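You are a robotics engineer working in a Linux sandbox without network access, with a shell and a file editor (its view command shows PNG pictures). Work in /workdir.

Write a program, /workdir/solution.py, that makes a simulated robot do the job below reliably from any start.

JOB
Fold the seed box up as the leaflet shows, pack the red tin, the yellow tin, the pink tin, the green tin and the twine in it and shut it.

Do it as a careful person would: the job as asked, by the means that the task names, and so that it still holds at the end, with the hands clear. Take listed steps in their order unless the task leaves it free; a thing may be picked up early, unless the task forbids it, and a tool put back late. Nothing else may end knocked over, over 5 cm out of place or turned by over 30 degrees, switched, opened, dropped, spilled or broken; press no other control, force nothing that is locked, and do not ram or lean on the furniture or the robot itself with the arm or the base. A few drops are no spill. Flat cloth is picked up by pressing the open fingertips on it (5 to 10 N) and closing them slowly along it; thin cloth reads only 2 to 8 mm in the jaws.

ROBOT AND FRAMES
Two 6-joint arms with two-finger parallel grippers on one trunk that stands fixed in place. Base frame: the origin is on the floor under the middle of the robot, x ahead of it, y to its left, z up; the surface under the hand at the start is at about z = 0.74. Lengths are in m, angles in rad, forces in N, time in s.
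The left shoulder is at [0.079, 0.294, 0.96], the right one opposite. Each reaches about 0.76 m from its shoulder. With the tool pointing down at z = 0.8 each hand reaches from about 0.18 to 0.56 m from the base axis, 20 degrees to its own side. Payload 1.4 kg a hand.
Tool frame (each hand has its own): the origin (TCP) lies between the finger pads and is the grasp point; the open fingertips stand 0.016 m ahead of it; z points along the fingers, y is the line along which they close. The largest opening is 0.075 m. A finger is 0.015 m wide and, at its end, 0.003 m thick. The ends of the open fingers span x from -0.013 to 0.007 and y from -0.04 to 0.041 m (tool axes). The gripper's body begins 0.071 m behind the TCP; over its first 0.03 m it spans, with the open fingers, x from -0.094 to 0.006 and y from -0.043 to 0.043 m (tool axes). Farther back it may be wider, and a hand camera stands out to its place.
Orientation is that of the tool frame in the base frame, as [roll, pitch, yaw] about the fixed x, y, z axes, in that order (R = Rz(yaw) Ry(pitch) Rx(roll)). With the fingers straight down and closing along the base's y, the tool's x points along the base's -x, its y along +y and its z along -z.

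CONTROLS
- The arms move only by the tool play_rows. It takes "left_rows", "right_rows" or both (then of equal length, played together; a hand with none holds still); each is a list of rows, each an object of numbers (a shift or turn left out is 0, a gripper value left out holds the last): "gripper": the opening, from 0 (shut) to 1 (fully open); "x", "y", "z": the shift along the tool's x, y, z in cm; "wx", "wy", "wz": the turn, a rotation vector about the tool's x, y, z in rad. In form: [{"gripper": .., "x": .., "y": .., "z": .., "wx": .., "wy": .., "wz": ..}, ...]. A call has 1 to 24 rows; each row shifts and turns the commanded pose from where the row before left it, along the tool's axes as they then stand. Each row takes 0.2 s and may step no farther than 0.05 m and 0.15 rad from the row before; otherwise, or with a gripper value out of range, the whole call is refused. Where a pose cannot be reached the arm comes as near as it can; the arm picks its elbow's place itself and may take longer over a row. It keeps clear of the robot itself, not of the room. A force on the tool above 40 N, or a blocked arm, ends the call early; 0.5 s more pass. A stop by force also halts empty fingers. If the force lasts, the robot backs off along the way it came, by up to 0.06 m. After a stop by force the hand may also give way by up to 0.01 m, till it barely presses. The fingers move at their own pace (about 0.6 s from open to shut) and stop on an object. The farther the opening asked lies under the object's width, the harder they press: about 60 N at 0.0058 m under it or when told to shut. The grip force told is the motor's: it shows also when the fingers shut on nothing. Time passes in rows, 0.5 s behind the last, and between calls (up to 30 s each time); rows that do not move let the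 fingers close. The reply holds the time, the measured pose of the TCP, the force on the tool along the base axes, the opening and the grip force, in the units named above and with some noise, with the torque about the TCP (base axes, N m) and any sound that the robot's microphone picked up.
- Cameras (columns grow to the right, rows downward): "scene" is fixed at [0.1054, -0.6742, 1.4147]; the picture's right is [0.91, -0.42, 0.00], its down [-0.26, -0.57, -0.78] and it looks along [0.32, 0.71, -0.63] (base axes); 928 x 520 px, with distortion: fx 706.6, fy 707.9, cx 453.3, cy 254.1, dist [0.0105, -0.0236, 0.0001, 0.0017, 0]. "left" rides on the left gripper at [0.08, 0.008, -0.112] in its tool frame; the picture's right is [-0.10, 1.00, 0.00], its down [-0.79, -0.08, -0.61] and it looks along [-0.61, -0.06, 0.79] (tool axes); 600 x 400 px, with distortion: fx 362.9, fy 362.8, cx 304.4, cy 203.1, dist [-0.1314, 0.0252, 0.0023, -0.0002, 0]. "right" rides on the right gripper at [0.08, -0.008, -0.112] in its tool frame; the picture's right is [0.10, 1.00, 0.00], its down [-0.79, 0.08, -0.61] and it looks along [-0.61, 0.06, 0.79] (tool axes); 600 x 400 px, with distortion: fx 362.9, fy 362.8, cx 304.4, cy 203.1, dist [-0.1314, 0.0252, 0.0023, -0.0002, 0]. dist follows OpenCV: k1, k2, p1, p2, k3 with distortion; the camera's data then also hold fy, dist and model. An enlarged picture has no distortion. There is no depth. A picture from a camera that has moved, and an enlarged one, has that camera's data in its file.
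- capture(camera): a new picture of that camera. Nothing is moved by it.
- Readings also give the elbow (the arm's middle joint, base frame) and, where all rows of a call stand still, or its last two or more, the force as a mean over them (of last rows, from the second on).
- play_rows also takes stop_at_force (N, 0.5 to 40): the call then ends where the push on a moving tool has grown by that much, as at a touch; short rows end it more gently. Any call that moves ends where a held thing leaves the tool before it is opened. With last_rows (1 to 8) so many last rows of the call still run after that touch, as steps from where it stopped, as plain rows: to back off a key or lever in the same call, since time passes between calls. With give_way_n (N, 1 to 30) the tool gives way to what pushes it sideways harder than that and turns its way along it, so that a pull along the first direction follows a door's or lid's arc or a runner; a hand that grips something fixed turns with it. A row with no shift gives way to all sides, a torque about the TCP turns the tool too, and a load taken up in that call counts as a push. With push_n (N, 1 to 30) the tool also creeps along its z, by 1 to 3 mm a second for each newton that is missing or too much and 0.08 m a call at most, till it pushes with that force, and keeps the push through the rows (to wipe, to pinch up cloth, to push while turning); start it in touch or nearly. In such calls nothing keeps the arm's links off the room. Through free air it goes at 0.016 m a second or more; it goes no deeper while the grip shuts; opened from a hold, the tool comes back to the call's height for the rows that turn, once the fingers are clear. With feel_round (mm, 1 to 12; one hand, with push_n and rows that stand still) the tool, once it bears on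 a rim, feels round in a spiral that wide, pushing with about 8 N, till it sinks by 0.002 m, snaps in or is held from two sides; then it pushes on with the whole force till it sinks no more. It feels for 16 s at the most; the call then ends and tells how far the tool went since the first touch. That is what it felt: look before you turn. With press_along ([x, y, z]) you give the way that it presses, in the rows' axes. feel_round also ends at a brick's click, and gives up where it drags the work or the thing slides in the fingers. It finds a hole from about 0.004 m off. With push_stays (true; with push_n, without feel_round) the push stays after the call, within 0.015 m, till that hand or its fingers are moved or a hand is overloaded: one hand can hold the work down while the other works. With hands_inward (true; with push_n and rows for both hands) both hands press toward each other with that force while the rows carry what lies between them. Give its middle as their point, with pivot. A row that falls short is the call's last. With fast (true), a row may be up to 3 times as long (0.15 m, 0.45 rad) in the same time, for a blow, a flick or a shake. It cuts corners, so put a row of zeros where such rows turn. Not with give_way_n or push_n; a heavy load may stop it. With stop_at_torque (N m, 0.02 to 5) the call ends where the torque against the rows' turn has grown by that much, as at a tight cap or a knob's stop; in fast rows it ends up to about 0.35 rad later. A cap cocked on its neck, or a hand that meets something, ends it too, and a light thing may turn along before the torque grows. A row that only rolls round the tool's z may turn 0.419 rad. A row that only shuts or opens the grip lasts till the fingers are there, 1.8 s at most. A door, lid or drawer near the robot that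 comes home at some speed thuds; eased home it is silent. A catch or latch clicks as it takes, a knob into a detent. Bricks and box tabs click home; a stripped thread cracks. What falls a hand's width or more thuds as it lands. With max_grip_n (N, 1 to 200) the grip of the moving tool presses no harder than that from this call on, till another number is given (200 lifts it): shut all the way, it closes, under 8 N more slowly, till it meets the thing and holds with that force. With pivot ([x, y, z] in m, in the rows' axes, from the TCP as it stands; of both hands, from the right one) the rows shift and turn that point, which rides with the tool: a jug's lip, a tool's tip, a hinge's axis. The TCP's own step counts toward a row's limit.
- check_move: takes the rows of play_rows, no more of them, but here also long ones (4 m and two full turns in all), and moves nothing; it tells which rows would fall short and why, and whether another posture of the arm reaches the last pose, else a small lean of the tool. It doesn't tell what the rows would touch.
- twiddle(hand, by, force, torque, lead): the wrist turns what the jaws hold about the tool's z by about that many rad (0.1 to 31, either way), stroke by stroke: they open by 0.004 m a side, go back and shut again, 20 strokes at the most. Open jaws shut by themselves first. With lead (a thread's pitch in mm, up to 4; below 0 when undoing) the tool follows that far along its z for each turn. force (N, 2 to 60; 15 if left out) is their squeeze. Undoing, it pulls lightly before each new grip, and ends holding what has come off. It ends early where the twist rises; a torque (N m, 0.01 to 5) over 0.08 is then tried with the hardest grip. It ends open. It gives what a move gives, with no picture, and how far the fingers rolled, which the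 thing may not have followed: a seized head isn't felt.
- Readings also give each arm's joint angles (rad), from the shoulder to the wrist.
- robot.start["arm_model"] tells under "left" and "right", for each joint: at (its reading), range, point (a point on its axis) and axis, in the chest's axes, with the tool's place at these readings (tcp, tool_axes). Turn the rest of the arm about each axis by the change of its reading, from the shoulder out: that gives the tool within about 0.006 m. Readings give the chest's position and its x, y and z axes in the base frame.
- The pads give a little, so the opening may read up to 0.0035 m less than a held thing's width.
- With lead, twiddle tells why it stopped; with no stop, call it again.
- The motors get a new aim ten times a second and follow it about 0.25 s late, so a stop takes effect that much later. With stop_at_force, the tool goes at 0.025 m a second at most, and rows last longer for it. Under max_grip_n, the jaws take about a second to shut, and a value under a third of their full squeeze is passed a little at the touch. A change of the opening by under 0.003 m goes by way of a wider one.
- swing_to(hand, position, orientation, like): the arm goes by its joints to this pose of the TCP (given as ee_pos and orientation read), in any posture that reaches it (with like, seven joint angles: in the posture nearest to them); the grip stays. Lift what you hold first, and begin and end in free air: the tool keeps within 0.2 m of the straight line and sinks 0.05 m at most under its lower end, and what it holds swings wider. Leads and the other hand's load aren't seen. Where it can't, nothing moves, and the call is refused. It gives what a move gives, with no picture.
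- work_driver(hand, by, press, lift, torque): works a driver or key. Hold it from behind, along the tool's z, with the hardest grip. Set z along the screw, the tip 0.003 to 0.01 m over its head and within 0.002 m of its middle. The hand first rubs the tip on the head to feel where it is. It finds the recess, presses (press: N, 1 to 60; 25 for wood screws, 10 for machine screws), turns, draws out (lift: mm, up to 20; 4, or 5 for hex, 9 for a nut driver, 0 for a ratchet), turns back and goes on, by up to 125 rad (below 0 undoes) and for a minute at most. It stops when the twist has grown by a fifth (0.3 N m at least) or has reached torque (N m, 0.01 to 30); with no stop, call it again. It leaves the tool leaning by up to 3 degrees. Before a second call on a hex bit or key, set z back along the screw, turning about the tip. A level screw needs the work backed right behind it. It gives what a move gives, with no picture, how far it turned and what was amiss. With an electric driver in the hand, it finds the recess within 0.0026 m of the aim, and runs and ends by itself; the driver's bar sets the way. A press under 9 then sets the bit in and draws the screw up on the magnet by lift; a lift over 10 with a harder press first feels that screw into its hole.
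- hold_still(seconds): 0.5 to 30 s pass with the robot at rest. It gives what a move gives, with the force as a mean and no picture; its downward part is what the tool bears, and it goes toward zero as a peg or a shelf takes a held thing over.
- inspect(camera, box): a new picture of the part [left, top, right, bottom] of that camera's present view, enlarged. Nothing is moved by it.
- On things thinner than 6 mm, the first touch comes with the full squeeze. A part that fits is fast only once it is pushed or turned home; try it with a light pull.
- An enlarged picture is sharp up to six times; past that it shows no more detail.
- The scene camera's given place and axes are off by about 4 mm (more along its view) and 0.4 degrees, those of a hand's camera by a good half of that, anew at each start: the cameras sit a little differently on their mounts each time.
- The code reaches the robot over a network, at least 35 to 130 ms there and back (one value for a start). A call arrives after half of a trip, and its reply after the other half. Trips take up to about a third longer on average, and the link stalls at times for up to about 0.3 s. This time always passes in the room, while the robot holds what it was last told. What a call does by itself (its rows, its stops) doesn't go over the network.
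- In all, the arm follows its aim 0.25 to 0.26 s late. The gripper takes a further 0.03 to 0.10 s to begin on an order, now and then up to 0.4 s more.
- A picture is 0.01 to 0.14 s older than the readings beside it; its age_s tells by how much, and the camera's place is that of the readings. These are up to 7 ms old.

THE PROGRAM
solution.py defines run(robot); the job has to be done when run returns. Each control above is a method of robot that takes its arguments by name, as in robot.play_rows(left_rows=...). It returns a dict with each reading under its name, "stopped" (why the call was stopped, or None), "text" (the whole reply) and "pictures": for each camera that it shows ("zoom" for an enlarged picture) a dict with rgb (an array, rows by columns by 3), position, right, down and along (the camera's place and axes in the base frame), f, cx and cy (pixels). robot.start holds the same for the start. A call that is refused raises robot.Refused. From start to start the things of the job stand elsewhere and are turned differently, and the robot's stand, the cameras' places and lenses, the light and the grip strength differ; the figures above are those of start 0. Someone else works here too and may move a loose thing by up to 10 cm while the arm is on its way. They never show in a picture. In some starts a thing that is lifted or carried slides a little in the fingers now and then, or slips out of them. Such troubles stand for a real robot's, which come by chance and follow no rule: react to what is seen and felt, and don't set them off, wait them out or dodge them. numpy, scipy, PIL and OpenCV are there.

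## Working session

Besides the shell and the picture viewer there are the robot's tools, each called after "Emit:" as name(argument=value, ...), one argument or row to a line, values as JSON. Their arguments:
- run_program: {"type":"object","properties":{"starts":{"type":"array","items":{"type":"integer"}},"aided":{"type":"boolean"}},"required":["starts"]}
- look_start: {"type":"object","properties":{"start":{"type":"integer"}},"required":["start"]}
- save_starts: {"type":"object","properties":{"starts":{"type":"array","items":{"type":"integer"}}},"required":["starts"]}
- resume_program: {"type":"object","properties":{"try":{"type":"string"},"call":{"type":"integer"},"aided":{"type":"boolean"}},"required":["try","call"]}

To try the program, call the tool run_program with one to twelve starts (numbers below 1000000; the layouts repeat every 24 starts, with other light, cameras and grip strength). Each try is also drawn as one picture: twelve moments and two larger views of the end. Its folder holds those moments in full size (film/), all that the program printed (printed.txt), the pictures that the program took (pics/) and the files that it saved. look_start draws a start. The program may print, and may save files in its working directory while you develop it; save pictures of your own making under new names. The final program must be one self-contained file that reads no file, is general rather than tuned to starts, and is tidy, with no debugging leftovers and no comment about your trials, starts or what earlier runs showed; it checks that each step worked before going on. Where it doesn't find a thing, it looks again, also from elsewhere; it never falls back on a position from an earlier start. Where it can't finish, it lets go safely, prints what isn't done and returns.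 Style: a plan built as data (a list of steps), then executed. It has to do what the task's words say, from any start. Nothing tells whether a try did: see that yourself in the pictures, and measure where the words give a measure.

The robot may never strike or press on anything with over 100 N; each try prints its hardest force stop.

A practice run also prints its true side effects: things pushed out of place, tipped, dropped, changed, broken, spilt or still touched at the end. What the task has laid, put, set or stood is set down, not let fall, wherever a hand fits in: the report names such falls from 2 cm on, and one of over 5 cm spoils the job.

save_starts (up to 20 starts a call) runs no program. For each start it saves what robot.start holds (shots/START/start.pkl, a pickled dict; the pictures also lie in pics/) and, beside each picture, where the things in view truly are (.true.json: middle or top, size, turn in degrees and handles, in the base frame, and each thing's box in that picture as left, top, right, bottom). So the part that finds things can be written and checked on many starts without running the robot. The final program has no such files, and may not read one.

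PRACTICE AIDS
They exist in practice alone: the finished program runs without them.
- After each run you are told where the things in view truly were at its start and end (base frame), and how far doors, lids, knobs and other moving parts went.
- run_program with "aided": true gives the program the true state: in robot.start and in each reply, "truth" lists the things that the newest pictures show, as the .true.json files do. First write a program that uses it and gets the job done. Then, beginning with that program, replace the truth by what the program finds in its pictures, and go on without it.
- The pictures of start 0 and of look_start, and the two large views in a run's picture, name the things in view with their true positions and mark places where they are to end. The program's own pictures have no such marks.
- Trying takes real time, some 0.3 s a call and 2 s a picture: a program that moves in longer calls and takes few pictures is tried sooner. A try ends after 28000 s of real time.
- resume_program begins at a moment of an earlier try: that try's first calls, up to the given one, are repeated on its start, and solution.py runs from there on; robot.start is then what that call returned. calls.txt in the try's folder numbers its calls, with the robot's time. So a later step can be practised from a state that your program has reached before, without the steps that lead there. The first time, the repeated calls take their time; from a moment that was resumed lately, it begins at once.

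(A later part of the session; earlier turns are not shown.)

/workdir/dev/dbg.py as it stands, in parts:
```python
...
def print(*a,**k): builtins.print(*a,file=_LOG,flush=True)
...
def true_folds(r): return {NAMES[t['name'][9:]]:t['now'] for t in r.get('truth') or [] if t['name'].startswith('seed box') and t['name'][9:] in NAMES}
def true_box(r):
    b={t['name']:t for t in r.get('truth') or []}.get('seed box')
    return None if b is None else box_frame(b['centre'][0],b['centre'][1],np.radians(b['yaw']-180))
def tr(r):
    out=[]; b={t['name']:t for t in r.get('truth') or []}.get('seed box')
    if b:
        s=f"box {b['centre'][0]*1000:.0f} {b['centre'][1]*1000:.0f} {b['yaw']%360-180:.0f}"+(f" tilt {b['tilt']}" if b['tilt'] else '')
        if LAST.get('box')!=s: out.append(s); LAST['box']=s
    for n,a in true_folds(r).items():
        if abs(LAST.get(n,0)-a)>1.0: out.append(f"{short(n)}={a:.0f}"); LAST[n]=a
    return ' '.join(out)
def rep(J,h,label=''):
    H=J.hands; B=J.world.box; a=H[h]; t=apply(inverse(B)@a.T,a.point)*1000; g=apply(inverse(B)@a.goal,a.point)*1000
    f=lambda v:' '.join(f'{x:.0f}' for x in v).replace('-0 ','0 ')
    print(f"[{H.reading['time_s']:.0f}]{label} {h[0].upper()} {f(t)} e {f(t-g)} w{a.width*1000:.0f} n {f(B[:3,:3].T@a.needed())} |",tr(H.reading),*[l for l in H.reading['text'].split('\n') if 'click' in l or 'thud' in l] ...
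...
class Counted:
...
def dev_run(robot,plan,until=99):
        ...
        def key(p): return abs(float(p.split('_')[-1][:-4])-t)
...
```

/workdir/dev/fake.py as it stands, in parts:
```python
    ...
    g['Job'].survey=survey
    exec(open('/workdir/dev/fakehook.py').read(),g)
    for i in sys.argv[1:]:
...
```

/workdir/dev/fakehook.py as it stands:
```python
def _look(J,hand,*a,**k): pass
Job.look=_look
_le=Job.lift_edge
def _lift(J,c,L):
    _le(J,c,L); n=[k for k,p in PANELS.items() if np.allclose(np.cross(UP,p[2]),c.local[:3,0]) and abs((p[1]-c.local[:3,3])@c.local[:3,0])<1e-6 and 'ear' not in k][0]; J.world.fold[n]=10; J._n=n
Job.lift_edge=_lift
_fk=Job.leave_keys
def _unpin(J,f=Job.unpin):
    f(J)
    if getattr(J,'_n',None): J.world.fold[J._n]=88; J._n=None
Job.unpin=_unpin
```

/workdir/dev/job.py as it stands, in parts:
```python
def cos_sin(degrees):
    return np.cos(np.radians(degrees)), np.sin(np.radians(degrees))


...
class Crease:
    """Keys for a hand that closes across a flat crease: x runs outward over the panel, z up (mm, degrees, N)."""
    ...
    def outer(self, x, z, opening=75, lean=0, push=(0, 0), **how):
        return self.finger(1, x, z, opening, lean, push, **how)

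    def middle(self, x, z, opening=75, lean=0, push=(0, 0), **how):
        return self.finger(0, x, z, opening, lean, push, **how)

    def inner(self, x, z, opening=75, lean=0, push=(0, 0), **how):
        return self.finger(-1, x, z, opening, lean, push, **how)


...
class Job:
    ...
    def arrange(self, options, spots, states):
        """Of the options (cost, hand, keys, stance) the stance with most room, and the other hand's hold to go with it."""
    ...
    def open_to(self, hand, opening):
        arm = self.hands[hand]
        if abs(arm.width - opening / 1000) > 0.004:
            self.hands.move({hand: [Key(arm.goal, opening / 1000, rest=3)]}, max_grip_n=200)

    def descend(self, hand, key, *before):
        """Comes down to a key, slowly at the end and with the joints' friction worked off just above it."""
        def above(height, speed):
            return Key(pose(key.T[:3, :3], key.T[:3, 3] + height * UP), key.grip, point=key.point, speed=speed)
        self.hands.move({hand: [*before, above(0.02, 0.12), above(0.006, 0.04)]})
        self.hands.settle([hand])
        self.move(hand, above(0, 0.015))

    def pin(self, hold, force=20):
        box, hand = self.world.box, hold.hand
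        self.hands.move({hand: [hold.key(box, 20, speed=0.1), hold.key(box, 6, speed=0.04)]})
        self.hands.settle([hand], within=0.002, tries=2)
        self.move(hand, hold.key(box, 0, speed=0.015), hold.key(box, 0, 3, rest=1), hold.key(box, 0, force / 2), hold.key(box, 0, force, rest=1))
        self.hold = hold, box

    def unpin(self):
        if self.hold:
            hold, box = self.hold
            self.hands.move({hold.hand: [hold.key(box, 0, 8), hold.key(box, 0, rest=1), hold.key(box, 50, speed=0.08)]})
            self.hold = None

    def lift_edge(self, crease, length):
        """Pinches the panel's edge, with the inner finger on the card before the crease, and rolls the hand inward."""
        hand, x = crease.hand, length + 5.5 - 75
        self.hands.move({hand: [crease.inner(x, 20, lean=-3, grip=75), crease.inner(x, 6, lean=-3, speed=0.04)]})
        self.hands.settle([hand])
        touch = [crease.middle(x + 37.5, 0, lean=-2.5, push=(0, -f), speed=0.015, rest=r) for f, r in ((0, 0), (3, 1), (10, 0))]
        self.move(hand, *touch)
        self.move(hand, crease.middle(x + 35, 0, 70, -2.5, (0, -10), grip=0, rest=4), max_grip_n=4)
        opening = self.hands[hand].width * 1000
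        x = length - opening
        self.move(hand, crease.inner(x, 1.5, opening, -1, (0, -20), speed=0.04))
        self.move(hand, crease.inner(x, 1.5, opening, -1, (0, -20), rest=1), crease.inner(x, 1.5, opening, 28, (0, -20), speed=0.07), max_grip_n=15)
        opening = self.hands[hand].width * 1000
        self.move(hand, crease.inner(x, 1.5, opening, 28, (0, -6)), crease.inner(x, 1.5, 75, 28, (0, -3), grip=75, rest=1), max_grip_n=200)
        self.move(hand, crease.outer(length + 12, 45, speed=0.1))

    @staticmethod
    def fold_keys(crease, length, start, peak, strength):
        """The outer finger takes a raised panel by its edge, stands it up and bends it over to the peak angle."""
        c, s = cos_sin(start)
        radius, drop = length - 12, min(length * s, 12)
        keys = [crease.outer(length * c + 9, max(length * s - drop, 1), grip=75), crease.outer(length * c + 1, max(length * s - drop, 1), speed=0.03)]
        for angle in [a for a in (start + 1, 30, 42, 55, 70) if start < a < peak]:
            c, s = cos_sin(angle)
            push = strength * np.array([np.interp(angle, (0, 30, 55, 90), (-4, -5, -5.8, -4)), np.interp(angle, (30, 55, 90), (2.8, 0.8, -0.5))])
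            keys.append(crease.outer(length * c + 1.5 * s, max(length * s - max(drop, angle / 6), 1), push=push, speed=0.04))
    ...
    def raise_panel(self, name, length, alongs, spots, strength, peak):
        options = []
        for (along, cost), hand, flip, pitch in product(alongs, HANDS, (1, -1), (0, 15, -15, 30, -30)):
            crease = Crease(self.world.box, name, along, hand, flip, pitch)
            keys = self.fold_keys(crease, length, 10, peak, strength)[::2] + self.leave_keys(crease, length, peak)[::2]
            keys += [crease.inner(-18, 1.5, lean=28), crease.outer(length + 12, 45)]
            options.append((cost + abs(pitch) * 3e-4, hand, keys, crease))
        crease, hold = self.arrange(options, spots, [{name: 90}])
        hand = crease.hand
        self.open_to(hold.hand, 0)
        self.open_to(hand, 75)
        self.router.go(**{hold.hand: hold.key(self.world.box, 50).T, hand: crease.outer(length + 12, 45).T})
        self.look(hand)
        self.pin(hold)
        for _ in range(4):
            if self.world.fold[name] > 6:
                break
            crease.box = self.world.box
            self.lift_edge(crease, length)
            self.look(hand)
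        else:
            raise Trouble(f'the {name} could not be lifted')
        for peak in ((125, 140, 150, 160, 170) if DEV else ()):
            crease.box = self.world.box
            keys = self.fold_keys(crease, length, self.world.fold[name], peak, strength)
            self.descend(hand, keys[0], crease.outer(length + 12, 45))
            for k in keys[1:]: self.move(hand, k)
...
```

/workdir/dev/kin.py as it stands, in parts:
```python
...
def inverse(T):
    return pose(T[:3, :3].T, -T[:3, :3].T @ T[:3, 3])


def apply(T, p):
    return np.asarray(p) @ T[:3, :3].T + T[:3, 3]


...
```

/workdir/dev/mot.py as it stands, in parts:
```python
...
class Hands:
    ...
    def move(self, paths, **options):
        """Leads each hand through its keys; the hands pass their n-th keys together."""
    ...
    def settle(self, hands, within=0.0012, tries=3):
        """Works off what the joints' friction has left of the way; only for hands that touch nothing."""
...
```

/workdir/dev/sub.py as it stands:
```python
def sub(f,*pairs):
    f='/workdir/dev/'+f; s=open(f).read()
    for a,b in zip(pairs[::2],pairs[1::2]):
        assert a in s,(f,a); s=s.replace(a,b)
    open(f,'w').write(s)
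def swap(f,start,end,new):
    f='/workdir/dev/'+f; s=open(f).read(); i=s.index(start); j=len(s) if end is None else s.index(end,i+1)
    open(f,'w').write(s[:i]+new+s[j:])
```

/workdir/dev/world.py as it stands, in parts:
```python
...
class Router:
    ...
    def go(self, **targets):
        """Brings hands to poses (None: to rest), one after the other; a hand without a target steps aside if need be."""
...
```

```bash
cd /workdir/dev; for e in e3 e4 e5; do echo "#### $e"; sed -n 6,60p old/$e.py | cut -c1-210 | head -19; done; for r in 006 007 008; do echo "## $r"; cat ../runs/${r}_start5/log.txt ../runs/${r}_start5/printed.txt 2>/dev/null | head -14 | cut -c1-150 | sed 's/  */ /g'; done
```

```text
#### e3
        R=attitude(yaw,pitch,roll); return Key(B@pose(R,(np.array([u,v,w])-R@np.array(pt))/1000),push=B[:3,:3]@np.array(f,float),**k)
    L=['left']; lean=-25 if n==10 else -4; pt=(0,30,16)
    if n==5:
        def P(d,w,lean=lean,f=(0,0),**k): return K(96.5+d,55,w,-90,0,lean,pt=pt,f=(f[0],0,f[1]),**k)
        hold=(20,-62); r0=51.5
    else:
        def P(d,w,lean=lean,f=(0,0),**k): return K(0,134.2+d,w,0,0,lean,pt=pt,f=(0,f[0],f[1]),**k)
        hold=(0,40); r0=50
    H.move({'right':[K(*hold,60,0,0,35,grip=0,by_joints=True),K(*hold,8,0,0,35),K(*hold,1.5,0,0,35,speed=0.03),K(*hold,1.5,0,0,35,f=(0,0,-10),rest=1)],'left':[P(r0+8,100,grip=0.06,by_joints=True),P(r0+8,20),P(r
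    H.move({'left':[P(r0+8,-1.5,speed=0.02,f=(0,-1.5),rest=1)]}); rep(H,B,'table',L)
    H.move({'left':[P(r0,-1.5,speed=0.02,f=(-1,-1)),P(r0,-1.5,f=(-4,0),rest=1)]}); rep(H,B,'edge',L); snap(H,B,'left')
    for a,f in [(4,4),(8,4),(13,3),(20,2),(30,1),(45,0)]:
        c,s=np.cos(np.radians(a)),np.sin(np.radians(a)); r=r0
        H.move({'left':[P(r*c+1.5*s,r*s-1.5*c-a/5,speed=0.03,f=(-f,0))]}); rep(H,B,f'a{a}',L)
        if a in(20,): snap(H,B,'left')
    def arc(a,r=40):
        c,s=np.cos(np.radians(a)),np.sin(np.radians(a)); return P(r*c+1.5*s,r*s-1.5*c,lean=-3 if n==5 else -15,speed=.05)
    H.move({'left':[arc(60),arc(75),arc(90)]}); rep(H,B,'90',L); snap(H,B,'left')
    for top in (120,150,None):
#### e4
        R=attitude(yaw,pitch,roll); return Key(B@pose(R,(np.array([u,v,w])-R@np.array(pt))/1000),push=B[:3,:3]@np.array(f,float),**k)
    L=['left']; R_=['right']
    cs=lambda a:(np.cos(np.radians(a)),np.sin(np.radians(a)))
    if n==10:
        # near side, outer pad pushes outward from the robot
        def P(d,w,lean=-8,f=(0,0),op=60,**k): return K(-96.5-d,45,w,-90,0,-lean,pt=(0,-op/2,16),f=(-f[0],0,f[1]),**k)
        hold=(30,-62); r0=51.5
    else:
        def P(d,w,lean=0,f=(0,0),op=60,**k): return K(96.5+d,45,w,-90,0,lean,pt=(0,op/2,16),f=(f[0],0,f[1]),**k)
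        hold=(-20,-62); r0=51.5
    H.move({'right':[K(*hold,60,0,0,35,grip=0,by_joints=True),K(*hold,8,0,0,35),K(*hold,1.5,0,0,35,speed=0.03),K(*hold,1.5,0,0,35,f=(0,0,-10),rest=1)]})
    if n==10:
        H.move({'left':[P(r0+8,100,grip=0.06,by_joints=True),P(r0+8,20),P(r0+8,8,speed=.04)]}); H.settle(L); rep(H,B,'over')
        H.move({'left':[P(r0+8,-1.5,speed=0.02,f=(0,-1.5),rest=1)]}); rep(H,B,'table',L)
        H.move({'left':[P(r0,-1.5,speed=0.02,f=(-1,-1)),P(r0,-1.5,f=(-3,0),rest=1)]}); rep(H,B,'edge',L); snap(H,B,'left')
        for a,f in [(4,3),(8,3),(13,3),(20,2),(30,1),(45,0)]:
            c,s=cs(a); r=r0
            H.move({'left':[P(r*c+1.5*s,r*s-1.5*c-a/5,speed=0.03,f=(-f,0))]}); rep(H,B,f'a{a}',L)
            if a in(20,): snap(H,B,'left')
#### e5
        R=attitude(yaw,pitch,roll); return Key(B@pose(R,(np.array([u,v,w])-R@np.array(pt))/1000),push=B[:3,:3]@np.array(f,float),**k)
    L=['left']; S=-1 if n==10 else 1; name='NS' if n==10 else 'FS'
    cs=lambda a:(np.cos(np.radians(a)),np.sin(np.radians(a)))
    def P(d,w,lean,pitch,f=(0,0),op=60,**k): return K(S*(96.5+d),30,w,-90,pitch,-S*lean,pt=(5 if pitch>0 else -4 if pitch<0 else 0,S*op/2,16),f=(S*f[0],0,f[1]),**k)
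    hold=(-30*S,-62); r0=51.5
    H.move({'right':[K(*hold,60,0,0,35,grip=0,by_joints=True),K(*hold,8,0,0,35),K(*hold,1.5,0,0,35,speed=0.03),K(*hold,1.5,0,0,35,f=(0,0,-18),rest=1)]})
    V=[(8,0,6),(8,0,9),(8,25,5),(18,25,5),(18,0,3),(18,0,6),(28,0,4)] if n==10 else [(5,30,4),(5,30,7),(12,30,4),(12,30,7),(5,15,6)]
    best=None
    def lift(lean,pitch,push,to):
        Q=lambda *a,**k:P(*a,lean,pitch,**k)
        H.move({'left':[Q(r0+8,40,grip=0.06,by_joints=True),Q(r0+8,15),Q(r0+8,6,speed=.04)]}); H.settle(L)
        H.move({'left':[Q(r0+8,-1.5,speed=0.03,f=(0,-4)),Q(r0,-1.5,speed=0.03,f=(-2,-4)),Q(r0,-1.5,f=(-push,-4),rest=2)]}); rep(H,B,f'lean {lean} pitch {pitch} push {push} edge',L)
        H.move({'left':[Q(r0*cs(a)[0]+1.5*cs(a)[1],r0*cs(a)[1]-1.5-a/6,speed=0.03,f=(-push*min(1,1.25-a/40),0)) for a in to]}); rep(H,B,'  lifted',L)
        return Q
    H.move({'left':[P(r0+8,100,*V[0][:2],grip=0.06,by_joints=True)]})
    for v in V:
        Q=lift(*v,(10,20)); H.take(robot.hold_still(seconds=2)); rep(H,B,'  held',L); a=ang(H,name)
        if a>10 and best is None: best=v
        H.move({'left':[Q(r0,15,speed=.05),Q(r0+12,15,speed=.05)]}); rep(H,B,'  off',L)
## 006
[9] over: L tip [127.5 54.4 10.8] err [ 1.4 -0.6 0.7] w 60.2 F [ 1.4 -1.2 -0.1] R tip [ 21. -65.1 1.6] err [ 1. -3.1 0.1] w 0.0 F [ 0.4 -1.1 1
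[10] table: L tip [126.2 54.3 0.1] err [ 0.1 -0.7 -0.5] w 60.1 F [0.1 0.9 1.9] | box [0.358, 0.067, 0.741] -8.0 tilt 0 
[12] edge: L tip [114.3 53.7 0.3] err [-3.8 -1.3 -0.3] w 60.2 F [ 3.9 -0.1 2.2] | box [0.358, 0.067, 0.741] -8.0 tilt 0 
[12] a4: L tip [113.9 54.1 0.8] err [-4.2 -0.9 -2.6] w 60.3 F [ 8.2 -1.6 -1.2] | box [0.357, 0.067, 0.741] -7.0 tilt 0 FS=1 
[13] a8: L tip [113.2 54.3 0.8] err [-4.6 -0.7 -5.3] w 60.3 F [ 2.9 1.3 -1.8] | box [0.357, 0.067, 0.741] -7.0 tilt 0 FS=1 
[14] a13: L tip [113.9 54.4 1.4] err [-3.2 -0.6 -8.2] w 60.3 F [ 3.4 -0.5 -1.9] | box [0.357, 0.067, 0.741] -7.0 tilt 0 FS=1 
[15] a20: L tip [115. 54.4 5. ] err [-0.5 -0.6 -9.3] w 60.2 F [ 8.5 -2.2 -2. ] | box [0.357, 0.067, 0.741] -7.0 tilt 0 FS=3 
[16] a30: L tip [103.8 55.9 13.4] err [-8.1 0.9 -7.2] w 59.9 F [ 5.9 -2.6 -0.9] | box [0.357, 0.067, 0.741] -7.0 tilt 0 FS=1 
[17] a45: L tip [103.6 54. 22.7] err [-0.4 -1. -5.7] w 59.9 F [ 6.3 -3. -0.7] | box [0.357, 0.067, 0.741] -7.0 tilt 0 FS=1 
[18] 90: L tip [66.5 53.6 37.2] err [-1.5 -1.4 -4.4] w 59.9 F [ 3.9 -1.7 -0.2] | box [0.357, 0.067, 0.741] -7.0 tilt 0 FS=1 
[20] released: L tip [121.2 52.2 34. ] err [-0.4 -2.7 -3.1] w 59.9 F [-6.3 2.7 0.1] | box [0.357, 0.067, 0.741] -7.0 tilt 0 FS=1 
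[24] 4s: L tip [121.7 52.3 34.2] err [ 0.1 -2.7 -2.9] w 59.9 F [-4. 1.1 0.1] | box [0.357, 0.068, 0.741] -7.0 tilt 0 FS=1 
[27] to 120: L tip [46.7 52. 32.9] err [-1.1 -3. -4.1] w 59.9 F [ 2.5 -1.6 -0.2] | box [0.357, 0.068, 0.741] -7.0 tilt 0 FS=1 
[28] back to 90: L tip [66.2 52.7 38.3] err [-1.9 -2.3 -3.3] w 59.9 F [-5.5 2.3 0.5] | box [0.357, 0.068, 0.741] -7.0 tilt 0 FS=1 
## 007
[13] over: L tip [117.7 44.5 4.2] err [-0.3 -0.5 -1.9] w 74.7 F [ 2.7 -1.2 0. ] R tip [-20.1 -65.2 1.4] err [-0.1 -3.2 -0.1] w 0.0 F [ 0.6 -0.8 
[14] down: L tip [116.3 43.9 -1.1] err [-1.7 -1.1 -0.6] w 75.0 F [-2.9 2. 9.5] | box [0.358, 0.067, 0.741] -8.0 tilt 0 
[16] pinch: L tip [116.9 43.4 -2.2] err [ 1.4 -1.6 -1.8] w 59.7 F [0.6 0. 8.3] | box [0.358, 0.067, 0.741] -8.0 tilt 0 back=0.1 front=0.1 
time_s: 16.5
left_ee_pos: [0.4794, 0.0921, 0.7557]
left_orientation: [-3.099, 0.026, 1.423]
left_contact_force: [-0.5, 0.9, 8.1]
left_mean force: [0.61, -0.07, 8.27]
left_torque: [-0.03, -0.09, 0.05]
left_gripper_width: 0.0597
left_finger_force: 2.4
left_joint angles: [0.534, 1.084, 0.0, 1.077, 1.011, 1.531, -1.187]
left_elbow: [0.276, 0.1726, 1.0838]
right_ee_pos: [0.3285, -0.0045, 0.7571]
## 008
[16] lean 5 pitch 30 push 4 edge: L tip [119.6 26.8 2.5] err [ 1.3 1.2 -1.1] w 60.0 F [3.6 0.2 3.4] | box [0.358, 0.067, 0.741] -8.0 tilt 0 
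[17] lifted: L tip [113.8 27.2 10.1] err [-1.9 1.6 -7.8] w 60.6 F [ 6.2 0.6 -1.9] | box [0.358, 0.067, 0.741] -8.0 tilt 0 FS=6.5 
[20] held: L tip [113.7 27.2 10.2] err [-2. 1.6 -7.7] w 60.1 F [ 5.3 0.6 -2.5] | box [0.358, 0.067, 0.741] -8.0 tilt 0 FS=6.6 
[21] off: L tip [128.8 25.9 19.5] err [-1.6 0.2 -0.6] w 60.0 F [-4.9 -0.4 1.1] | box [0.358, 0.067, 0.741] -8.0 tilt 0 
[26] lean 5 pitch 30 push 7 edge: L tip [118.8 25.4 2.6] err [ 0.5 -0.3 -1. ] w 60.6 F [ 7.3 -0.8 5.2] | box [0.358, 0.067, 0.741] -8.0 tilt 0 
[27] lifted: L tip [112.8 25.6 8.8] err [-3. -0. -9.1] w 60.5 F [ 7. 0.4 -2.5] | box [0.357, 0.068, 0.741] -7.0 tilt 0 FS=5.0 
[30] held: L tip [112.3 25.9 8.6] err [-3.4 0.2 -9.3] w 60.5 F [ 7.5 0.2 -2.1] | box [0.357, 0.068, 0.741] -7.0 tilt 0 FS=5.0 
[31] off: L tip [130.2 24.4 15.5] err [-0.1 -1.3 -4.6] w 59.9 F [-4. 0.8 -0.3] | box [0.357, 0.068, 0.741] -7.0 tilt 0 FS=0.7 
[37] lean 12 pitch 30 push 4 edge: L tip [119.9 23.9 7.1] err [ 0.7 -1.7 -0.1] w 60.4 F [ 6. -1.1 4.2] | box [0.357, 0.068, 0.741] -7.0 tilt 0 FS
[38] lifted: L tip [115.3 25.1 14.9] err [-1.3 -0.6 -6.6] w 60.4 F [ 3.8 -0.5 -2.6] | box [0.357, 0.068, 0.741] -7.0 tilt 0 FS=7.3 
[41] held: L tip [96. 28.4 17.9] err [-20.6 2.7 -3.5] w 59.8 F [ 5.6 -0.2 -2.4] | box [0.357, 0.068, 0.741] -7.0 tilt 0 
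[42] off: L tip [130.2 23.5 25.1] err [-1. -2.2 1.5] w 59.8 F [-8. 1.2 0.5] | box [0.357, 0.068, 0.741] -7.0 tilt 0 
[47] lean 12 pitch 30 push 7 edge: L tip [113.7 25.2 7.3] err [-5.4 -0.4 0.1] w 60.4 F [ 4.2 -0.5 5.3] | box [0.357, 0.068, 0.741] -7.0 tilt 0 
[48] lifted: L tip [114.2 25.5 11.6] err [-2.4 -0.1 -9.9] w 60.6 F [ 7.2 0.7 -1.6] | box [0.356, 0.068, 0.741] -7.0 tilt 0 FS=3.8 
```

```bash
cd /workdir/dev; cat > d2.py <<'E'
Job.look=true_look
def test(J):
    name,L='far side',51.5; options=[]
    for flip in (1,):
        crease=Crease(J.world.box,name,30,'left',flip,0); options.append((0,'left',J.fold_keys(crease,L,10,60,1)[::2]+[crease.outer(L+12,45)],crease))
    crease,hold=J.arrange(options,[(10,-60,0),(-30,-60,0)],[{}]); hand='left'
    J.open_to(hold.hand,0); J.router.go(**{hold.hand:hold.key(J.world.box,50).T,hand:crease.outer(L+12,45).T}); J.pin(hold)
    H=J.hands; M=lambda *k:H.move({hand:list(k)})
    for lean,pitch,fh,fv in [(-5,0,5,3),(-5,0,8,3),(-5,0,3.5,3),(-12,0,5,3),(-12,0,8,3),(-5,20,5,3),(-5,20,8,3),(-12,20,6,3),(-5,-20,5,3),(-5,-20,8,3),(-20,0,6,3),(2,0,6,3),(-5,0,6,2),(-5,0,6,4)]:
        crease.pitch=pitch; crease.box=true_box(H.reading) if true_box(H.reading) is not None else crease.box
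        op=75 if lean<0 else 20
        O=lambda x,z,f=(0,0),**k:crease.outer(x,z,75,lean,f,**k)
        M(O(L+6,20,grip=75),O(L+6,5,speed=.04)); H.settle([hand])
        M(O(L+6,-1.5,speed=.015),O(L+6,-1.5,(0,-3),rest=1),O(L,-1.5,(-2,-3),speed=.02),O(L,-1.5,(-fh,-2),rest=1)); print(lean,pitch,fh,fv); rep(J,hand)
        M(*[O(L*cos_sin(a)[0],L*cos_sin(a)[1]-1.5,(-fh,fv*min(1,a/14)),speed=.02) for a in (4,9,15)],O(L*cos_sin(15)[0],L*cos_sin(15)[1]-1.5,(-fh,fv),rest=4)); rep(J,hand)
        M(O(L,8,speed=.05),O(L+10,10,speed=.05)); tr(H.reading)
    J.unpin()
Job.test=test
PLAN=[('survey','survey'),('test','test')]
def run(robot): dev_run(robot,PLAN)
E
./mk d2; python3 fake.py 5 | head -5
```

```text
#### start 5
== 0 survey
-- call 1 t 0 cpu 0
== 1 test
arrange 0.0195 {'hand': 'left', 'flip': 1, 'pitch': 0} [-30, -60] [ 5.7 -0.  -8.2]
```

Emit:
resume_program(
  try="013_start5",
  call=42,
  aided=true,
)

```text
start 5: the program ran to its end; ended at 134 s after 31 calls; force stops 0; side effects: swap box is still touched; swap box left side is still touched; picture: runs/016_start5/film.png
truly, at the start (base frame, m): seed box middle [0.358, 0.067, 0.741], turned 172.0 degrees; red tin middle [0.574, -0.141, 0.755], turned 143.0 degrees; seed box inside top [0.357, 0.065, 0.743], turned 172.0 degrees; yellow tin middle [0.582, -0.076, 0.755], turned 160.0 degrees; pink tin middle [0.59, -0.01, 0.755], turned 177.0 degrees; green tin middle [0.598, 0.055, 0.755], turned -166.0 degrees; twine middle [0.606, 0.121, 0.756], turned 83.0 degrees; seed box front wall middle [0.371, 0.168, 0.741], turned to -0.0 degrees (shut 90.0, open 0.0); seed box wall top middle [0.375, 0.197, 0.741], turned to -0.0 degrees (shut 90.0, open 0.0); seed box inner wall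 middle [0.379, 0.225, 0.741], turned to -0.0 degrees (shut 90.0, open 0.0); seed box right front ear middle [0.25, 0.185, 0.741], turned to -0.0 degrees (shut 90.0, open 0.0); red sock middle [0.314, -0.519, 0.767]; seed box left front ear middle [0.492, 0.153, 0.741], turned to -0.0 degrees (shut 90.0, open 0.0); seed box right side middle [0.237, 0.083, 0.741], turned to 0.0 degrees (shut 90.0, open 0.0); dark wooden tray middle [0.378, -0.515, 0.76], turned -90.0 degrees; seed box left side middle [0.479, 0.051, 0.741], turned to 0.0 degrees (shut 90.0, open 0.0)
truly, at the end (base frame, m): seed box middle [0.355, 0.069, 0.741], turned 174.0 degrees; red tin middle [0.574, -0.141, 0.755], turned 143.0 degrees; seed box inside top [0.355, 0.067, 0.743], turned 174.0 degrees; yellow tin middle [0.582, -0.076, 0.755], turned 160.0 degrees; pink tin middle [0.59, -0.01, 0.755], turned 177.0 degrees; green tin middle [0.598, 0.055, 0.755], turned -166.0 degrees; seed box left side middle [0.476, 0.056, 0.746], turned to 10.3 degrees (shut 90.0, open 0.0); seed box back wall middle [0.344, -0.033, 0.741], turned to 0.1 degrees (shut 90.0, open 0.0); seed box left front ear middle [0.487, 0.157, 0.746], turned to 0.0 degrees (shut 90.0, open 0.0); seed box right back ear middle [0.223, -0.019, 0.742], turned to 0.1 degrees (shut 90.0, open 0.0); seed box right side middle [0.233, 0.082, 0.742], turned to 0.1 degrees (shut 90.0, open 0.0); seed box front wall middle [0.366, 0.17, 0.742], turned to -0.0 degrees (shut 90.0, open 0.0); seed box left back ear middle [0.465, -0.046, 0.746], turned to 0.1 degrees (shut 90.0, open 0.0); seed box lid middle [0.333, -0.129, 0.742], turned to -0.1 degrees (shut 90.0, open 0.0); seed box wall top middle [0.369, 0.199, 0.742], turned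 to -0.0 degrees (shut 90.0, open 0.0); seed box right lid wing middle [0.222, -0.121, 0.742], turned to 0.0 degrees (shut 90.0, open 0.0)
truly, parts that move: seed box front wall turns from 90 (shut) to 0 (open) degrees: -0 at the start, -0 to -0 on the way, -0 at the end; seed box wall top turns from 90 (shut) to 0 (open) degrees: -0 at the start, -0 to -0 on the way, -0 at the end; seed box inner wall turns from 90 (shut) to 0 (open) degrees: -0 at the start, -0 to -0 on the way, -0 at the end; seed box right front ear turns from 90 (shut) to 0 (open) degrees: -0 at the start, -0 to -0 on the way, -0 at the end; seed box left front ear turns from 90 (shut) to 0 (open) degrees: -0 at the start, -0 to -0 on the way, 0 at the end; seed box right side turns from 90 (shut) to 0 (open) degrees: 0 at the start, 0 to 0.1 on the way, 0.1 at the end; seed box left side turns from 90 (shut) to 0 (open) degrees: 0 at the start, 0 to 10.3 on the way, 10.3 at the end; seed box left back ear turns from 90 (shut) to 0 (open) degrees: 0 at the start, 0 to 0.1 on the way, 0.1 at the end
```

```bash
cd /workdir; dev/lg 016 5
```

```text
## 5
resume /workdir/runs/013_start5/ck_1_80.9.pkl 80.9
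== 1 test
arrange 0.0195 {'hand': 'left', 'flip': 1, 'pitch': 0} [-30, -60] [ 5.7 -0.  -8.2]
[98] R -35 -60 -1 e -5 0 -3 w0 n 1 0 -20 | box 358 67 -8
-5 0 5 3
[102] L 147 28 -2 e -1 -2 -1 w75 n -5 0 -2 | 
[105] L 143 29 7 e -3 -1 -5 w75 n -5 0 4 | box 357 67 -7 FS=9
-5 0 8 3
[112] L 142 29 -2 e -5 -3 -1 w75 n -7 0 -2 | 
[114] L 98 42 11 e -47 10 -1 w75 n -2 -1 2 | box 355 68 -6
-5 0 3.5 3
[121] L 141 35 -2 e -3 -1 -0 w75 n -3 0 -2 | 
[124] L 120 43 12 e -22 8 1 w75 n -1 -1 2 | 
-12 0 5 3
[131] L 141 35 -2 e -3 -1 -0 w75 n -5 0 -2 | 
[134] L 140 36 8 e -2 0 -4 w75 n -5 0 4 | box 355 69 -6 FS=10
 a pose is out of the left arm's reach
```

```bash
cd /workdir/dev; cat > d2.py <<'E'
Job.look=true_look
def test(J):
    name,L='far side',51.5; options=[]
    for flip in (1,):
        crease=Crease(J.world.box,name,0,'left',flip,0); options.append((0,'left',J.fold_keys(crease,L,10,60,1)[::2]+[crease.outer(L+12,45)],crease))
    crease,hold=J.arrange(options,[(10,-60,0),(-30,-60,0)],[{}]); hand='left'
    J.open_to(hold.hand,0); J.router.go(**{hold.hand:hold.key(J.world.box,50).T,hand:crease.outer(L+12,45).T}); J.pin(hold)
    H=J.hands; A=H[hand]; M=lambda *k,**o:H.move({hand:list(k)},**o)
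    def st():
        a=true_folds(H.reading).get(name,-1); F=inverse(crease.box@crease.local)@A.T; t=apply(F,[0,A.width/2,.016])*1000
        return f"a{a:.1f} x{t[0]:.1f} s{t[2]+1.5-L*np.sin(np.radians(a)):.1f} w{A.width*1000:.0f} l{np.degrees(np.arcsin(F[0,2])):.0f} |",a
    for F,N,Fa,op in [(8,10,3,70),(12,12,5,70),(15,14,6,70),(5,8,3,70),(12,12,5,60),(8,16,0,70),(15,20,0,70)]:
        crease.box=true_box(H.reading) if true_box(H.reading) is not None else crease.box
        try:
            x=L+5-op-5
            M(crease.middle(x+op/2+2.5,20,op+5,-3,grip=op+5),crease.middle(x+op/2+2.5,5,op+5,-3,speed=.04),max_grip_n=200); H.settle([hand])
            M(*[crease.middle(x+op/2+2.5,0,op+5,-2.5,(0,-f),speed=.015,rest=r) for f,r in ((0,0),(3,1),(7,0))])
            M(crease.middle(x+op/2,0,op,-2.5,(-1,-7),grip=0,rest=4),max_grip_n=4); o=A.width*1000; x=L-o; out=[st()[0]]
            M(crease.middle(x+o/2,0,o,-2.5,(-Fa,-N),rest=1)); M(crease.middle(x+o/2,0,o,-2.5,(-Fa,-N),rest=2),max_grip_n=F); out.append(st()[0])
            for b in (2,6,10,14):
                M(crease.inner(x,1.5,o,b,(-Fa,-N),speed=.05)); s,a=st(); out.append(s)
                if A.width*1000<o-12 or a>15: break
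            print('H',F,N,Fa,op,*out)
            M(crease.inner(x,1.5,o,0,(0,-4),speed=.1)); M(crease.inner(x,3,75,0,grip=75,rest=2),max_grip_n=200)
        except Trouble as e: print('T',e); return
    for lean,pitch,fh in [(-5,0,6.5),(-5,0,10),(-5,25,6.5),(-12,0,6.5)]:
        crease.pitch=pitch; crease.box=true_box(H.reading) if true_box(H.reading) is not None else crease.box
        O=lambda x,z,f=(0,0),**k:crease.outer(x,z,75,lean,f,**k)
        M(O(L+6,20,grip=75),O(L+6,5,speed=.04)); H.settle([hand])
        M(O(L+6,-1.5,speed=.015),O(L+6,-1.5,(0,-3),rest=1),O(L,-1.5,(-2,-4),speed=.02),O(L,-1.5,(-fh,-4),rest=1)); out=[st()[0]]
        for a in (1,4,8,12,16):
            M(O(L*cos_sin(a)[0],L*cos_sin(a)[1]-1.5,(-fh,min(4,a/3)),speed=.02)); s,b=st(); out.append(s)
            if (a>4 and b<1) or b>15: break
        print('D',lean,pitch,fh,*out)
        M(O(L,8,speed=.05),O(L+10,10,speed=.05))
    J.unpin()
Job.test=test
PLAN=[('survey','survey'),('test','test')]
def run(robot): dev_run(robot,PLAN)
E
./mk d2; python3 fake.py 5 | head -6 | cut -c1-100
```

```text
#### start 5
== 0 survey
-- call 1 t 0 cpu 0
== 1 test
arrange 0.0152 {'hand': 'left', 'flip': 1, 'pitch': 0} [-30, -60] [ 5.   2.9 -8.2]
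H 8 10 3 70 a0.0 x25.6 s-25.5 w55 l-7 | a0.0 x11.7 s-39.5 w55 l-11 | a0.0 x16.0 s-29.9 w55 l-5 | a0.
```

Emit:
resume_program(
  try="013_start5",
  call=42,
  aided=true,
)

```text
start 5: the program ran to its end; ended at 222 s after 120 calls; force stops 0; side effects: swap box is still touched; picture: runs/017_start5/film.png
truly, at the start (base frame, m): seed box middle [0.358, 0.067, 0.741], turned 172.0 degrees; red tin middle [0.574, -0.141, 0.755], turned 143.0 degrees; seed box inside top [0.357, 0.065, 0.743], turned 172.0 degrees; yellow tin middle [0.582, -0.076, 0.755], turned 160.0 degrees; pink tin middle [0.59, -0.01, 0.755], turned 177.0 degrees; green tin middle [0.598, 0.055, 0.755], turned -166.0 degrees; twine middle [0.606, 0.121, 0.756], turned 83.0 degrees; seed box front wall middle [0.371, 0.168, 0.741], turned to -0.0 degrees (shut 90.0, open 0.0); seed box wall top middle [0.375, 0.197, 0.741], turned to -0.0 degrees (shut 90.0, open 0.0); seed box inner wall middle [0.379, 0.225, 0.741], turned to -0.0 degrees (shut 90.0, open 0.0); seed box right front ear middle [0.25, 0.185, 0.741], turned to -0.0 degrees (shut 90.0, open 0.0); red sock middle [0.314, -0.519, 0.767]; seed box left front ear middle [0.492, 0.153, 0.741], turned to -0.0 degrees (shut 90.0, open 0.0); seed box right side middle [0.237, 0.083, 0.741], turned to 0.0 degrees (shut 90.0, open 0.0); dark wooden tray middle [0.378, -0.515, 0.76], turned -90.0 degrees; seed box left side middle [0.479, 0.051, 0.741], turned to 0.0 degrees (shut 90.0, open 0.0)
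truly, at the end (base frame, m): seed box middle [0.353, 0.069, 0.741], turned 174.0 degrees; red tin middle [0.574, -0.141, 0.755], turned 143.0 degrees; seed box inside top [0.353, 0.067, 0.743], turned 174.0 degrees; yellow tin middle [0.582, -0.076, 0.755], turned 160.0 degrees; pink tin middle [0.59, -0.01, 0.755], turned 177.0 degrees; green tin middle [0.598, 0.055, 0.755], turned -166.0 degrees; twine middle [0.606, 0.121, 0.756], turned 83.0 degrees; seed box left side middle [0.474, 0.056, 0.744], turned to 6.2 degrees (shut 90.0, open 0.0); seed box back wall middle [0.342, -0.033, 0.742], turned to 0.2 degrees (shut 90.0, open 0.0); seed box right back ear middle [0.221, -0.019, 0.742], turned to 0.1 degrees (shut 90.0, open 0.0); seed box left front ear middle [0.485, 0.158, 0.744], turned to 0.0 degrees (shut 90.0, open 0.0); seed box left back ear middle [0.463, -0.045, 0.744], turned to 0.2 degrees (shut 90.0, open 0.0); seed box right side middle [0.231, 0.082, 0.742], turned to 0.1 degrees (shut 90.0, open 0.0); wooden tin tray middle [0.59, -0.01, 0.745], turned -97.0 degrees; seed box lid middle [0.332, -0.129, 0.742], turned to -0.2 degrees (shut 90.0, open 0.0); seed box right lid wing middle [0.221, -0.121, 0.742], turned to -0.0 degrees (shut 90.0, open 0.0)
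truly, parts that move: seed box front wall turns from 90 (shut) to 0 (open) degrees: -0 at the start, -0 to 0.1 on the way, 0.1 at the end; seed box wall top turns from 90 (shut) to 0 (open) degrees: -0 at the start, -0 to -0 on the way, -0 at the end; seed box inner wall turns from 90 (shut) to 0 (open) degrees: -0 at the start, -0 to -0 on the way, -0 at the end; seed box right front ear turns from 90 (shut) to 0 (open) degrees: -0 at the start, -0 to -0 on the way, -0 at the end; seed box left front ear turns from 90 (shut) to 0 (open) degrees: -0 at the start, -0 to -0 on the way, 0 at the end; seed box right side turns from 90 (shut) to 0 (open) degrees: 0 at the start, 0 to 0.1 on the way, 0.1 at the end; seed box left side turns from 90 (shut) to 0 (open) degrees: 0 at the start, 0 to 19.3 on the way, 6.2 at the end; seed box left back ear turns from 90 (shut) to 0 (open) degrees: 0 at the start, 0 to 0.2 on the way, 0.2 at the end
```

```bash
cd /workdir; dev/lg 017 5
```

```text
## 5
resume /workdir/runs/013_start5/ck_1_80.9.pkl 80.9
== 1 test
arrange 0.0178 {'hand': 'left', 'flip': 1, 'pitch': 0} [-30, -60] [ 5.   2.9 -8.2]
[93] R -35 -62 -2 e -5 -2 -3 w0 n 1 0 -20 | box 357 67 -8
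H 8 10 3 70 a0.0 x49.1 s-1.3 w67 l-3 | a0.3 x47.6 s-2.3 w64 l-3 | a6.0 x47.4 s-2.4 w64 l2 | a11.0 x45.8 s-2.8 w63 l5 | a0.2 x37.0 s9.6 w51 l9 |
H 12 12 5 70 a0.4 x49.8 s-1.6 w63 l-2 | a0.5 x46.8 s-2.9 w57 l-3 | a5.6 x45.8 s-3.4 w57 l1 | a10.0 x44.7 s-3.4 w57 l5 | a14.7 x43.5 s-3.5 w56 l9 | a19.2 x42.5 s-4.3 w56 l13 |
H 15 14 6 70 a3.1 x48.9 s-3.9 w64 l-2 | a2.9 x46.0 s-5.8 w61 l-3 | a8.3 x45.3 s-5.8 w61 l1 | a13.9 x43.1 s-6.3 w48 l7 |
H 5 8 3 70 a4.6 x49.6 s-5.2 w63 l-2 | a4.6 x47.9 s-5.6 w60 l-3 | a9.3 x47.0 s-5.6 w59 l1 | a14.5 x45.1 s-5.7 w56 l5 | a18.5 x44.7 s-5.7 w56 l9 |
H 12 12 5 60 a6.0 x48.9 s-6.5 w57 l-3 | a5.9 x46.7 s-7.6 w54 l-3 | a10.8 x45.7 s-7.8 w54 l1 | a15.4 x44.7 s-7.9 w54 l5 |
H 8 16 0 70 a5.1 x49.1 s-5.5 w62 l-2 | a5.2 x50.0 s-7.6 w56 l-3 | a10.2 x48.5 s-7.6 w56 l2 | a14.8 x47.1 s-7.5 w55 l6 | a19.3 x46.3 s-7.7 w55 l10 |
H 15 20 0 70 a5.4 x49.6 s-5.6 w64 l-2 | a5.5 x49.3 s-8.2 w56 l-2 | a10.8 x48.0 s-8.3 w56 l2 | a15.5 x47.1 s-8.3 w55 l6 |
D -5 0 6.5 a5.1 x48.8 s-6.0 w75 l-6 | a5.1 x47.1 s-4.9 w75 l-6 | a9.2 x47.0 s-5.1 w75 l-6 | a10.7 x47.1 s-4.8 w75 l-6 | a18.4 x46.0 s-4.4 w75 l-6 |
D -5 0 10 a5.0 x44.9 s-5.6 w75 l-6 | a5.1 x44.8 s-5.1 w75 l-6 | a10.0 x44.2 s-5.5 w75 l-7 | a13.0 x43.5 s-5.0 w75 l-7 | a19.3 x41.6 s-4.4 w75 l-7 |
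D -5 25 6.5 a5.7 x51.4 s-3.9 w75 l-5 | a5.7 x45.7 s-3.0 w75 l-6 | a8.1 x44.9 s-2.9 w75 l-6 | a10.9 x45.0 s-2.5 w75 l-6 | a15.7 x44.7 s-2.1 w75 l-6 |
 a pose is out of the left arm's reach
```

```bash
cd /workdir/dev; python3 - <<'E'
from sub import *
swap('job.py','    def lift_edge(','    @staticmethod\n    def fold_keys','''    def lift_edge(self, crease, length, strength):
        """Pinches the panel's edge, with the inner finger on the card before the crease, and rolls the hand inward."""
        hand, arm, press = crease.hand, self.hands[crease.hand], strength * np.array([-5, -13])
        self.descend(hand, crease.middle(length - 32, 0, lean=-2.5, grip=75))
        self.hands.move({hand: [crease.middle(length - 32, 0, lean=-2.5, push=(0, -force), rest=1) for force in (3, 7)]})
        self.move(hand, crease.middle(length - 35, 0, 70, -2.5, (-1, -7), grip=0, rest=4), max_grip_n=4)
        opening = arm.width * 1000
        pressed = crease.middle(length - opening / 2, 0, opening, -2.5, press, rest=2)
        self.move(hand, pressed)
        self.move(hand, pressed, max_grip_n=14 * strength)
        x = length - opening
        self.move(hand, crease.inner(x, 1.5, opening, 2, press, speed=0.05), crease.inner(x, 1.5, opening, 19, press, speed=0.06))
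        self.hands.move({hand: [crease.inner(x, 1.5, opening, 8, press * [0, 0.4], speed=0.1)]})
        self.move(hand, crease.inner(x, 1.5, 75, 4, (0, -2), grip=75, rest=2), crease.outer(length + 12, 45, speed=0.1), max_grip_n=200)

''')
sub('job.py',"self.lift_edge(crease, length)","self.lift_edge(crease, length, strength)","crease.inner(-18, 1.5, lean=28)","crease.inner(-18, 1.5, lean=19), crease.middle(length - 32, 0, lean=-3)","self.world.fold[name] > 6","self.world.fold[name] > 3.5")
sub('fakehook.py',"def _lift(J,c,L):\n    _le(J,c,L)","def _lift(J,c,L,s):\n    _le(J,c,L,s)")
E
./mk d1; python3 fake.py 5 | head -6 | cut -c1-100
```

```text
#### start 5
== 0 survey
-- call 1 t 0 cpu 0
== 1 far side
arrange 0.0163 {'hand': 'left', 'flip': 1, 'pitch': 0} [50, -100] [ 5.   2.9 -8.2]
-- call 99 t 108 cpu 2
```

Emit:
resume_program(
  try="013_start5",
  call=42,
  aided=true,
)

```text
start 5: the program ran to its end; ended at 198 s after 104 calls; force stops 0; side effects: none; picture: runs/018_start5/film.png
truly, at the start (base frame, m): seed box middle [0.358, 0.067, 0.741], turned 172.0 degrees; red tin middle [0.574, -0.141, 0.755], turned 143.0 degrees; seed box inside top [0.357, 0.065, 0.743], turned 172.0 degrees; yellow tin middle [0.582, -0.076, 0.755], turned 160.0 degrees; pink tin middle [0.59, -0.01, 0.755], turned 177.0 degrees; green tin middle [0.598, 0.055, 0.755], turned -166.0 degrees; twine middle [0.606, 0.121, 0.756], turned 83.0 degrees; seed box front wall middle [0.371, 0.168, 0.741], turned to -0.0 degrees (shut 90.0, open 0.0); seed box wall top middle [0.375, 0.197, 0.741], turned to -0.0 degrees (shut 90.0, open 0.0); seed box inner wall middle [0.379, 0.225, 0.741], turned to -0.0 degrees (shut 90.0, open 0.0); seed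 box right front ear middle [0.25, 0.185, 0.741], turned to -0.0 degrees (shut 90.0, open 0.0); red sock middle [0.314, -0.519, 0.767]; seed box left front ear middle [0.492, 0.153, 0.741], turned to -0.0 degrees (shut 90.0, open 0.0); seed box right side middle [0.237, 0.083, 0.741], turned to 0.0 degrees (shut 90.0, open 0.0); dark wooden tray middle [0.378, -0.515, 0.76], turned -90.0 degrees; seed box left side middle [0.479, 0.051, 0.741], turned to 0.0 degrees (shut 90.0, open 0.0)
truly, at the end (base frame, m): seed box middle [0.356, 0.068, 0.741], turned 173.0 degrees; red tin middle [0.574, -0.141, 0.755], turned 143.0 degrees; seed box inside top [0.356, 0.066, 0.743], turned 173.0 degrees; yellow tin middle [0.582, -0.076, 0.755], turned 160.0 degrees; pink tin middle [0.59, -0.01, 0.755], turned 177.0 degrees; green tin middle [0.598, 0.055, 0.755], turned -166.0 degrees; twine middle [0.606, 0.121, 0.756], turned 83.0 degrees; seed box back wall middle [0.344, -0.034, 0.742], turned to 0.1 degrees (shut 90.0, open 0.0); seed box left side middle [0.458, 0.056, 0.766], turned to 76.4 degrees (shut 90.0, open 0.0); seed box left front ear middle [0.47, 0.158, 0.766], turned to -1.2 degrees (shut 90.0, open 0.0); seed box left back ear middle [0.447, -0.045, 0.766], turned to -1.2 degrees (shut 90.0, open 0.0); seed box right back ear middle [0.223, -0.019, 0.742], turned to 0.1 degrees (shut 90.0, open 0.0); seed box lid middle [0.333, -0.13, 0.742], turned to -0.1 degrees (shut 90.0, open 0.0); seed box front wall middle [0.368, 0.169, 0.742], turned to 0.0 degrees (shut 90.0, open 0.0); seed box right side middle [0.235, 0.082, 0.742], turned to 0.1 degrees (shut 90.0, open 0.0); seed box wall top middle [0.371, 0.198, 0.742], turned to -0.0 degrees (shut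 90.0, open 0.0)
truly, parts that move: seed box front wall turns from 90 (shut) to 0 (open) degrees: -0 at the start, -0 to 0.1 on the way, 0 at the end; seed box wall top turns from 90 (shut) to 0 (open) degrees: -0 at the start, -0 to -0 on the way, -0 at the end; seed box inner wall turns from 90 (shut) to 0 (open) degrees: -0 at the start, -0 to -0 on the way, -0 at the end; seed box right front ear turns from 90 (shut) to 0 (open) degrees: -0 at the start, -0 to -0 on the way, -0 at the end; seed box left front ear turns from 90 (shut) to 0 (open) degrees: -0 at the start, -1.2 to -0 on the way, -1.2 at the end; seed box right side turns from 90 (shut) to 0 (open) degrees: 0 at the start, 0 to 0.1 on the way, 0.1 at the end; seed box left side turns from 90 (shut) to 0 (open) degrees: 0 at the start, 0 to 134.6 on the way, 76.4 at the end; seed box left back ear turns from 90 (shut) to 0 (open) degrees: 0 at the start, -1.2 to 0.1 on the way, -1.2 at the end
```

```bash
cd /workdir; dev/lg 018 5
```

```text
## 5
resume /workdir/runs/013_start5/ck_1_80.9.pkl 80.9
== 1 far side
arrange 0.0167 {'hand': 'left', 'flip': -1, 'pitch': 0} [10, -60] [ 5.   2.9 -8.2]
look box 358 67 -8
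[100] R 7 -61 -2 e -3 -1 -4 w0 n 0 0 -19 | 
[105] L 115 30 1 e -1 0 1 w75 n 0 0 -0 | 
[108] L 114 30 -2 e 1 0 -2 w64 n -1 0 -6 | 
[109] L 112 30 -3 e -4 0 -3 w60 n -5 0 -12 | 
[110] L 114 30 -3 e -2 0 -3 w58 n -5 0 -12 | 
[112] L 80 32 -5 e -4 2 -6 w49 n -6 0 -10 | box 357 68 -7 FS=22
[117] L 160 31 42 e 0 1 -3 w75 n 0 0 1 | box 356 68 -7 FS=4
look 
[122] L 159 30 4 e 2 0 3 w75 n 0 0 -1 | box 357 68 -7
[123] L 151 31 2 e 2 1 1 w75 n 0 0 -0 | 
[123] L 145 31 5 e -3 1 4 w75 n -3 -1 0 | FS=7
[125] L 114 32 19 e -28 2 -2 w75 n -1 -1 0 | 
[126] L 102 33 23 e -33 3 -5 w75 n -1 -1 0 | 
[127] L 86 33 24 e -41 3 -9 w75 n -1 0 1 | 
[128] L 78 34 28 e -38 4 -9 w75 n -1 0 0 | 
[129] L 66 33 31 e -32 3 -9 w52 n -1 0 0 | 
[130] L 57 34 29 e -30 4 -10 w35 n 0 0 0 | 
[131] L 51 35 23 e -24 5 -10 w35 n 0 0 -0 | 
[133] L 125 30 76 e 3 0 -1 w35 n 0 0 1 | 
look 
[138] L 156 30 1 e -1 0 0 w75 n 0 0 -0 | 
[139] L 155 30 2 e 7 0 1 w74 n -1 0 1 | 
[140] L 144 29 1 e -4 -1 -0 w75 n -4 0 2 | box 356 68 -7
[141] L 141 29 14 e -1 -1 -6 w75 n -6 1 5 | FS=22
[142] L 137 30 22 e 1 0 -6 w75 n -6 1 4 | FS=32
[143] L 131 30 28 e 3 0 -5 w75 n -7 1 3 | FS=41
[144] L 122 30 36 e 6 0 -0 w75 n -6 0 1 | FS=55
[145] L 112 30 41 e 14 0 2 w52 n -6 0 1 | FS=68
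[146] L 105 30 43 e 17 0 5 w36 n -6 0 -1 | FS=76
[147] L 100 30 44 e 22 0 9 w36 n -5 0 -3 | FS=81
[148] L 102 30 43 e 35 0 17 w36 n -5 -1 -5 | FS=80
[150] L 113 32 67 e 0 2 -10 w36 n -1 0 3 | FS=41
look 
[155] L 142 29 24 e -2 -1 2 w75 n 1 0 -1 | 
[156] L 135 30 23 e -2 0 1 w75 n 0 0 -1 | 
[156] L 126 29 28 e -10 -1 5 w75 n -3 -1 -2 | FS=52
[157] L 125 28 28 e -11 -2 5 w75 n -3 -1 -2 | FS=53
[158] L 112 28 33 e -16 -2 3 w75 n -3 0 -2 | FS=71
[159] L 98 28 36 e -17 -2 -1 w75 n -3 0 -2 | FS=86
[160] L 89 29 35 e -9 -1 -4 w52 n -3 1 0 | FS=100
[162] L 82 28 36 e -6 -2 -3 w36 n -3 1 -1 | FS=109
[162] L 76 29 33 e -2 -1 -2 w36 n -3 0 -2 | FS=117
[163] L 71 29 31 e 2 -1 2 w36 n -2 0 -3 | FS=126
[164] L 69 28 25 e 6 -2 4 w36 n -2 0 -4 | FS=135
[166] L 108 26 76 e -6 -4 -1 w35 n 1 1 0 | FS=68
look 
[171] L 124 29 32 e -1 -1 -4 w75 n 0 1 2 | 
[172] L 117 30 31 e 1 0 -5 w75 n -1 0 2 | 
[173] L 98 31 28 e -18 1 -8 w75 n -3 0 1 | FS=87
[173] L 96 31 28 e -19 1 -8 w75 n -3 0 1 | FS=90
[174] L 87 32 29 e -11 2 -10 w52 n -4 0 3 | FS=108
[176] L 80 32 29 e -8 2 -10 w35 n -3 1 2 | FS=118
[176] L 78 33 28 e 0 3 -7 w35 n -4 0 1 | FS=120
[177] L 75 33 26 e 5 3 -3 w35 n -3 0 -1 | FS=127
[178] L 75 31 19 e 12 1 -2 w35 n -3 0 -1 | FS=134
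[179] L 77 30 18 e 17 0 3 w35 n -3 0 -2 | 
[180] L 112 30 70 e -1 0 -7 w35 n -1 1 3 | FS=73
look 
[186] L 120 29 40 e 0 -1 2 w75 n 0 0 -1 | 
[186] L 113 30 38 e 1 0 1 w75 n 0 0 -0 | 
[187] L 96 29 35 e -16 -1 -2 w75 n -3 0 -1 | FS=89
[188] L 83 30 35 e -15 0 -5 w52 n -2 0 -0 | FS=112
[189] L 76 30 35 e -12 0 -3 w35 n -2 0 -1 | FS=119
[190] L 71 30 33 e -7 0 -2 w35 n -2 0 -2 | FS=126
[191] L 67 31 29 e -2 1 0 w35 n -2 0 -3 | FS=133
[192] L 71 29 24 e 8 -1 3 w35 n -2 0 -3 | FFE=-1 FBE=-1
[193] L 81 26 15 e 23 -4 7 w35 n -3 1 -2 | 
[195] L 114 30 77 e 1 0 1 w35 n 0 0 -0 | FS=76
look 
-- call 146 t 198 cpu 2
```

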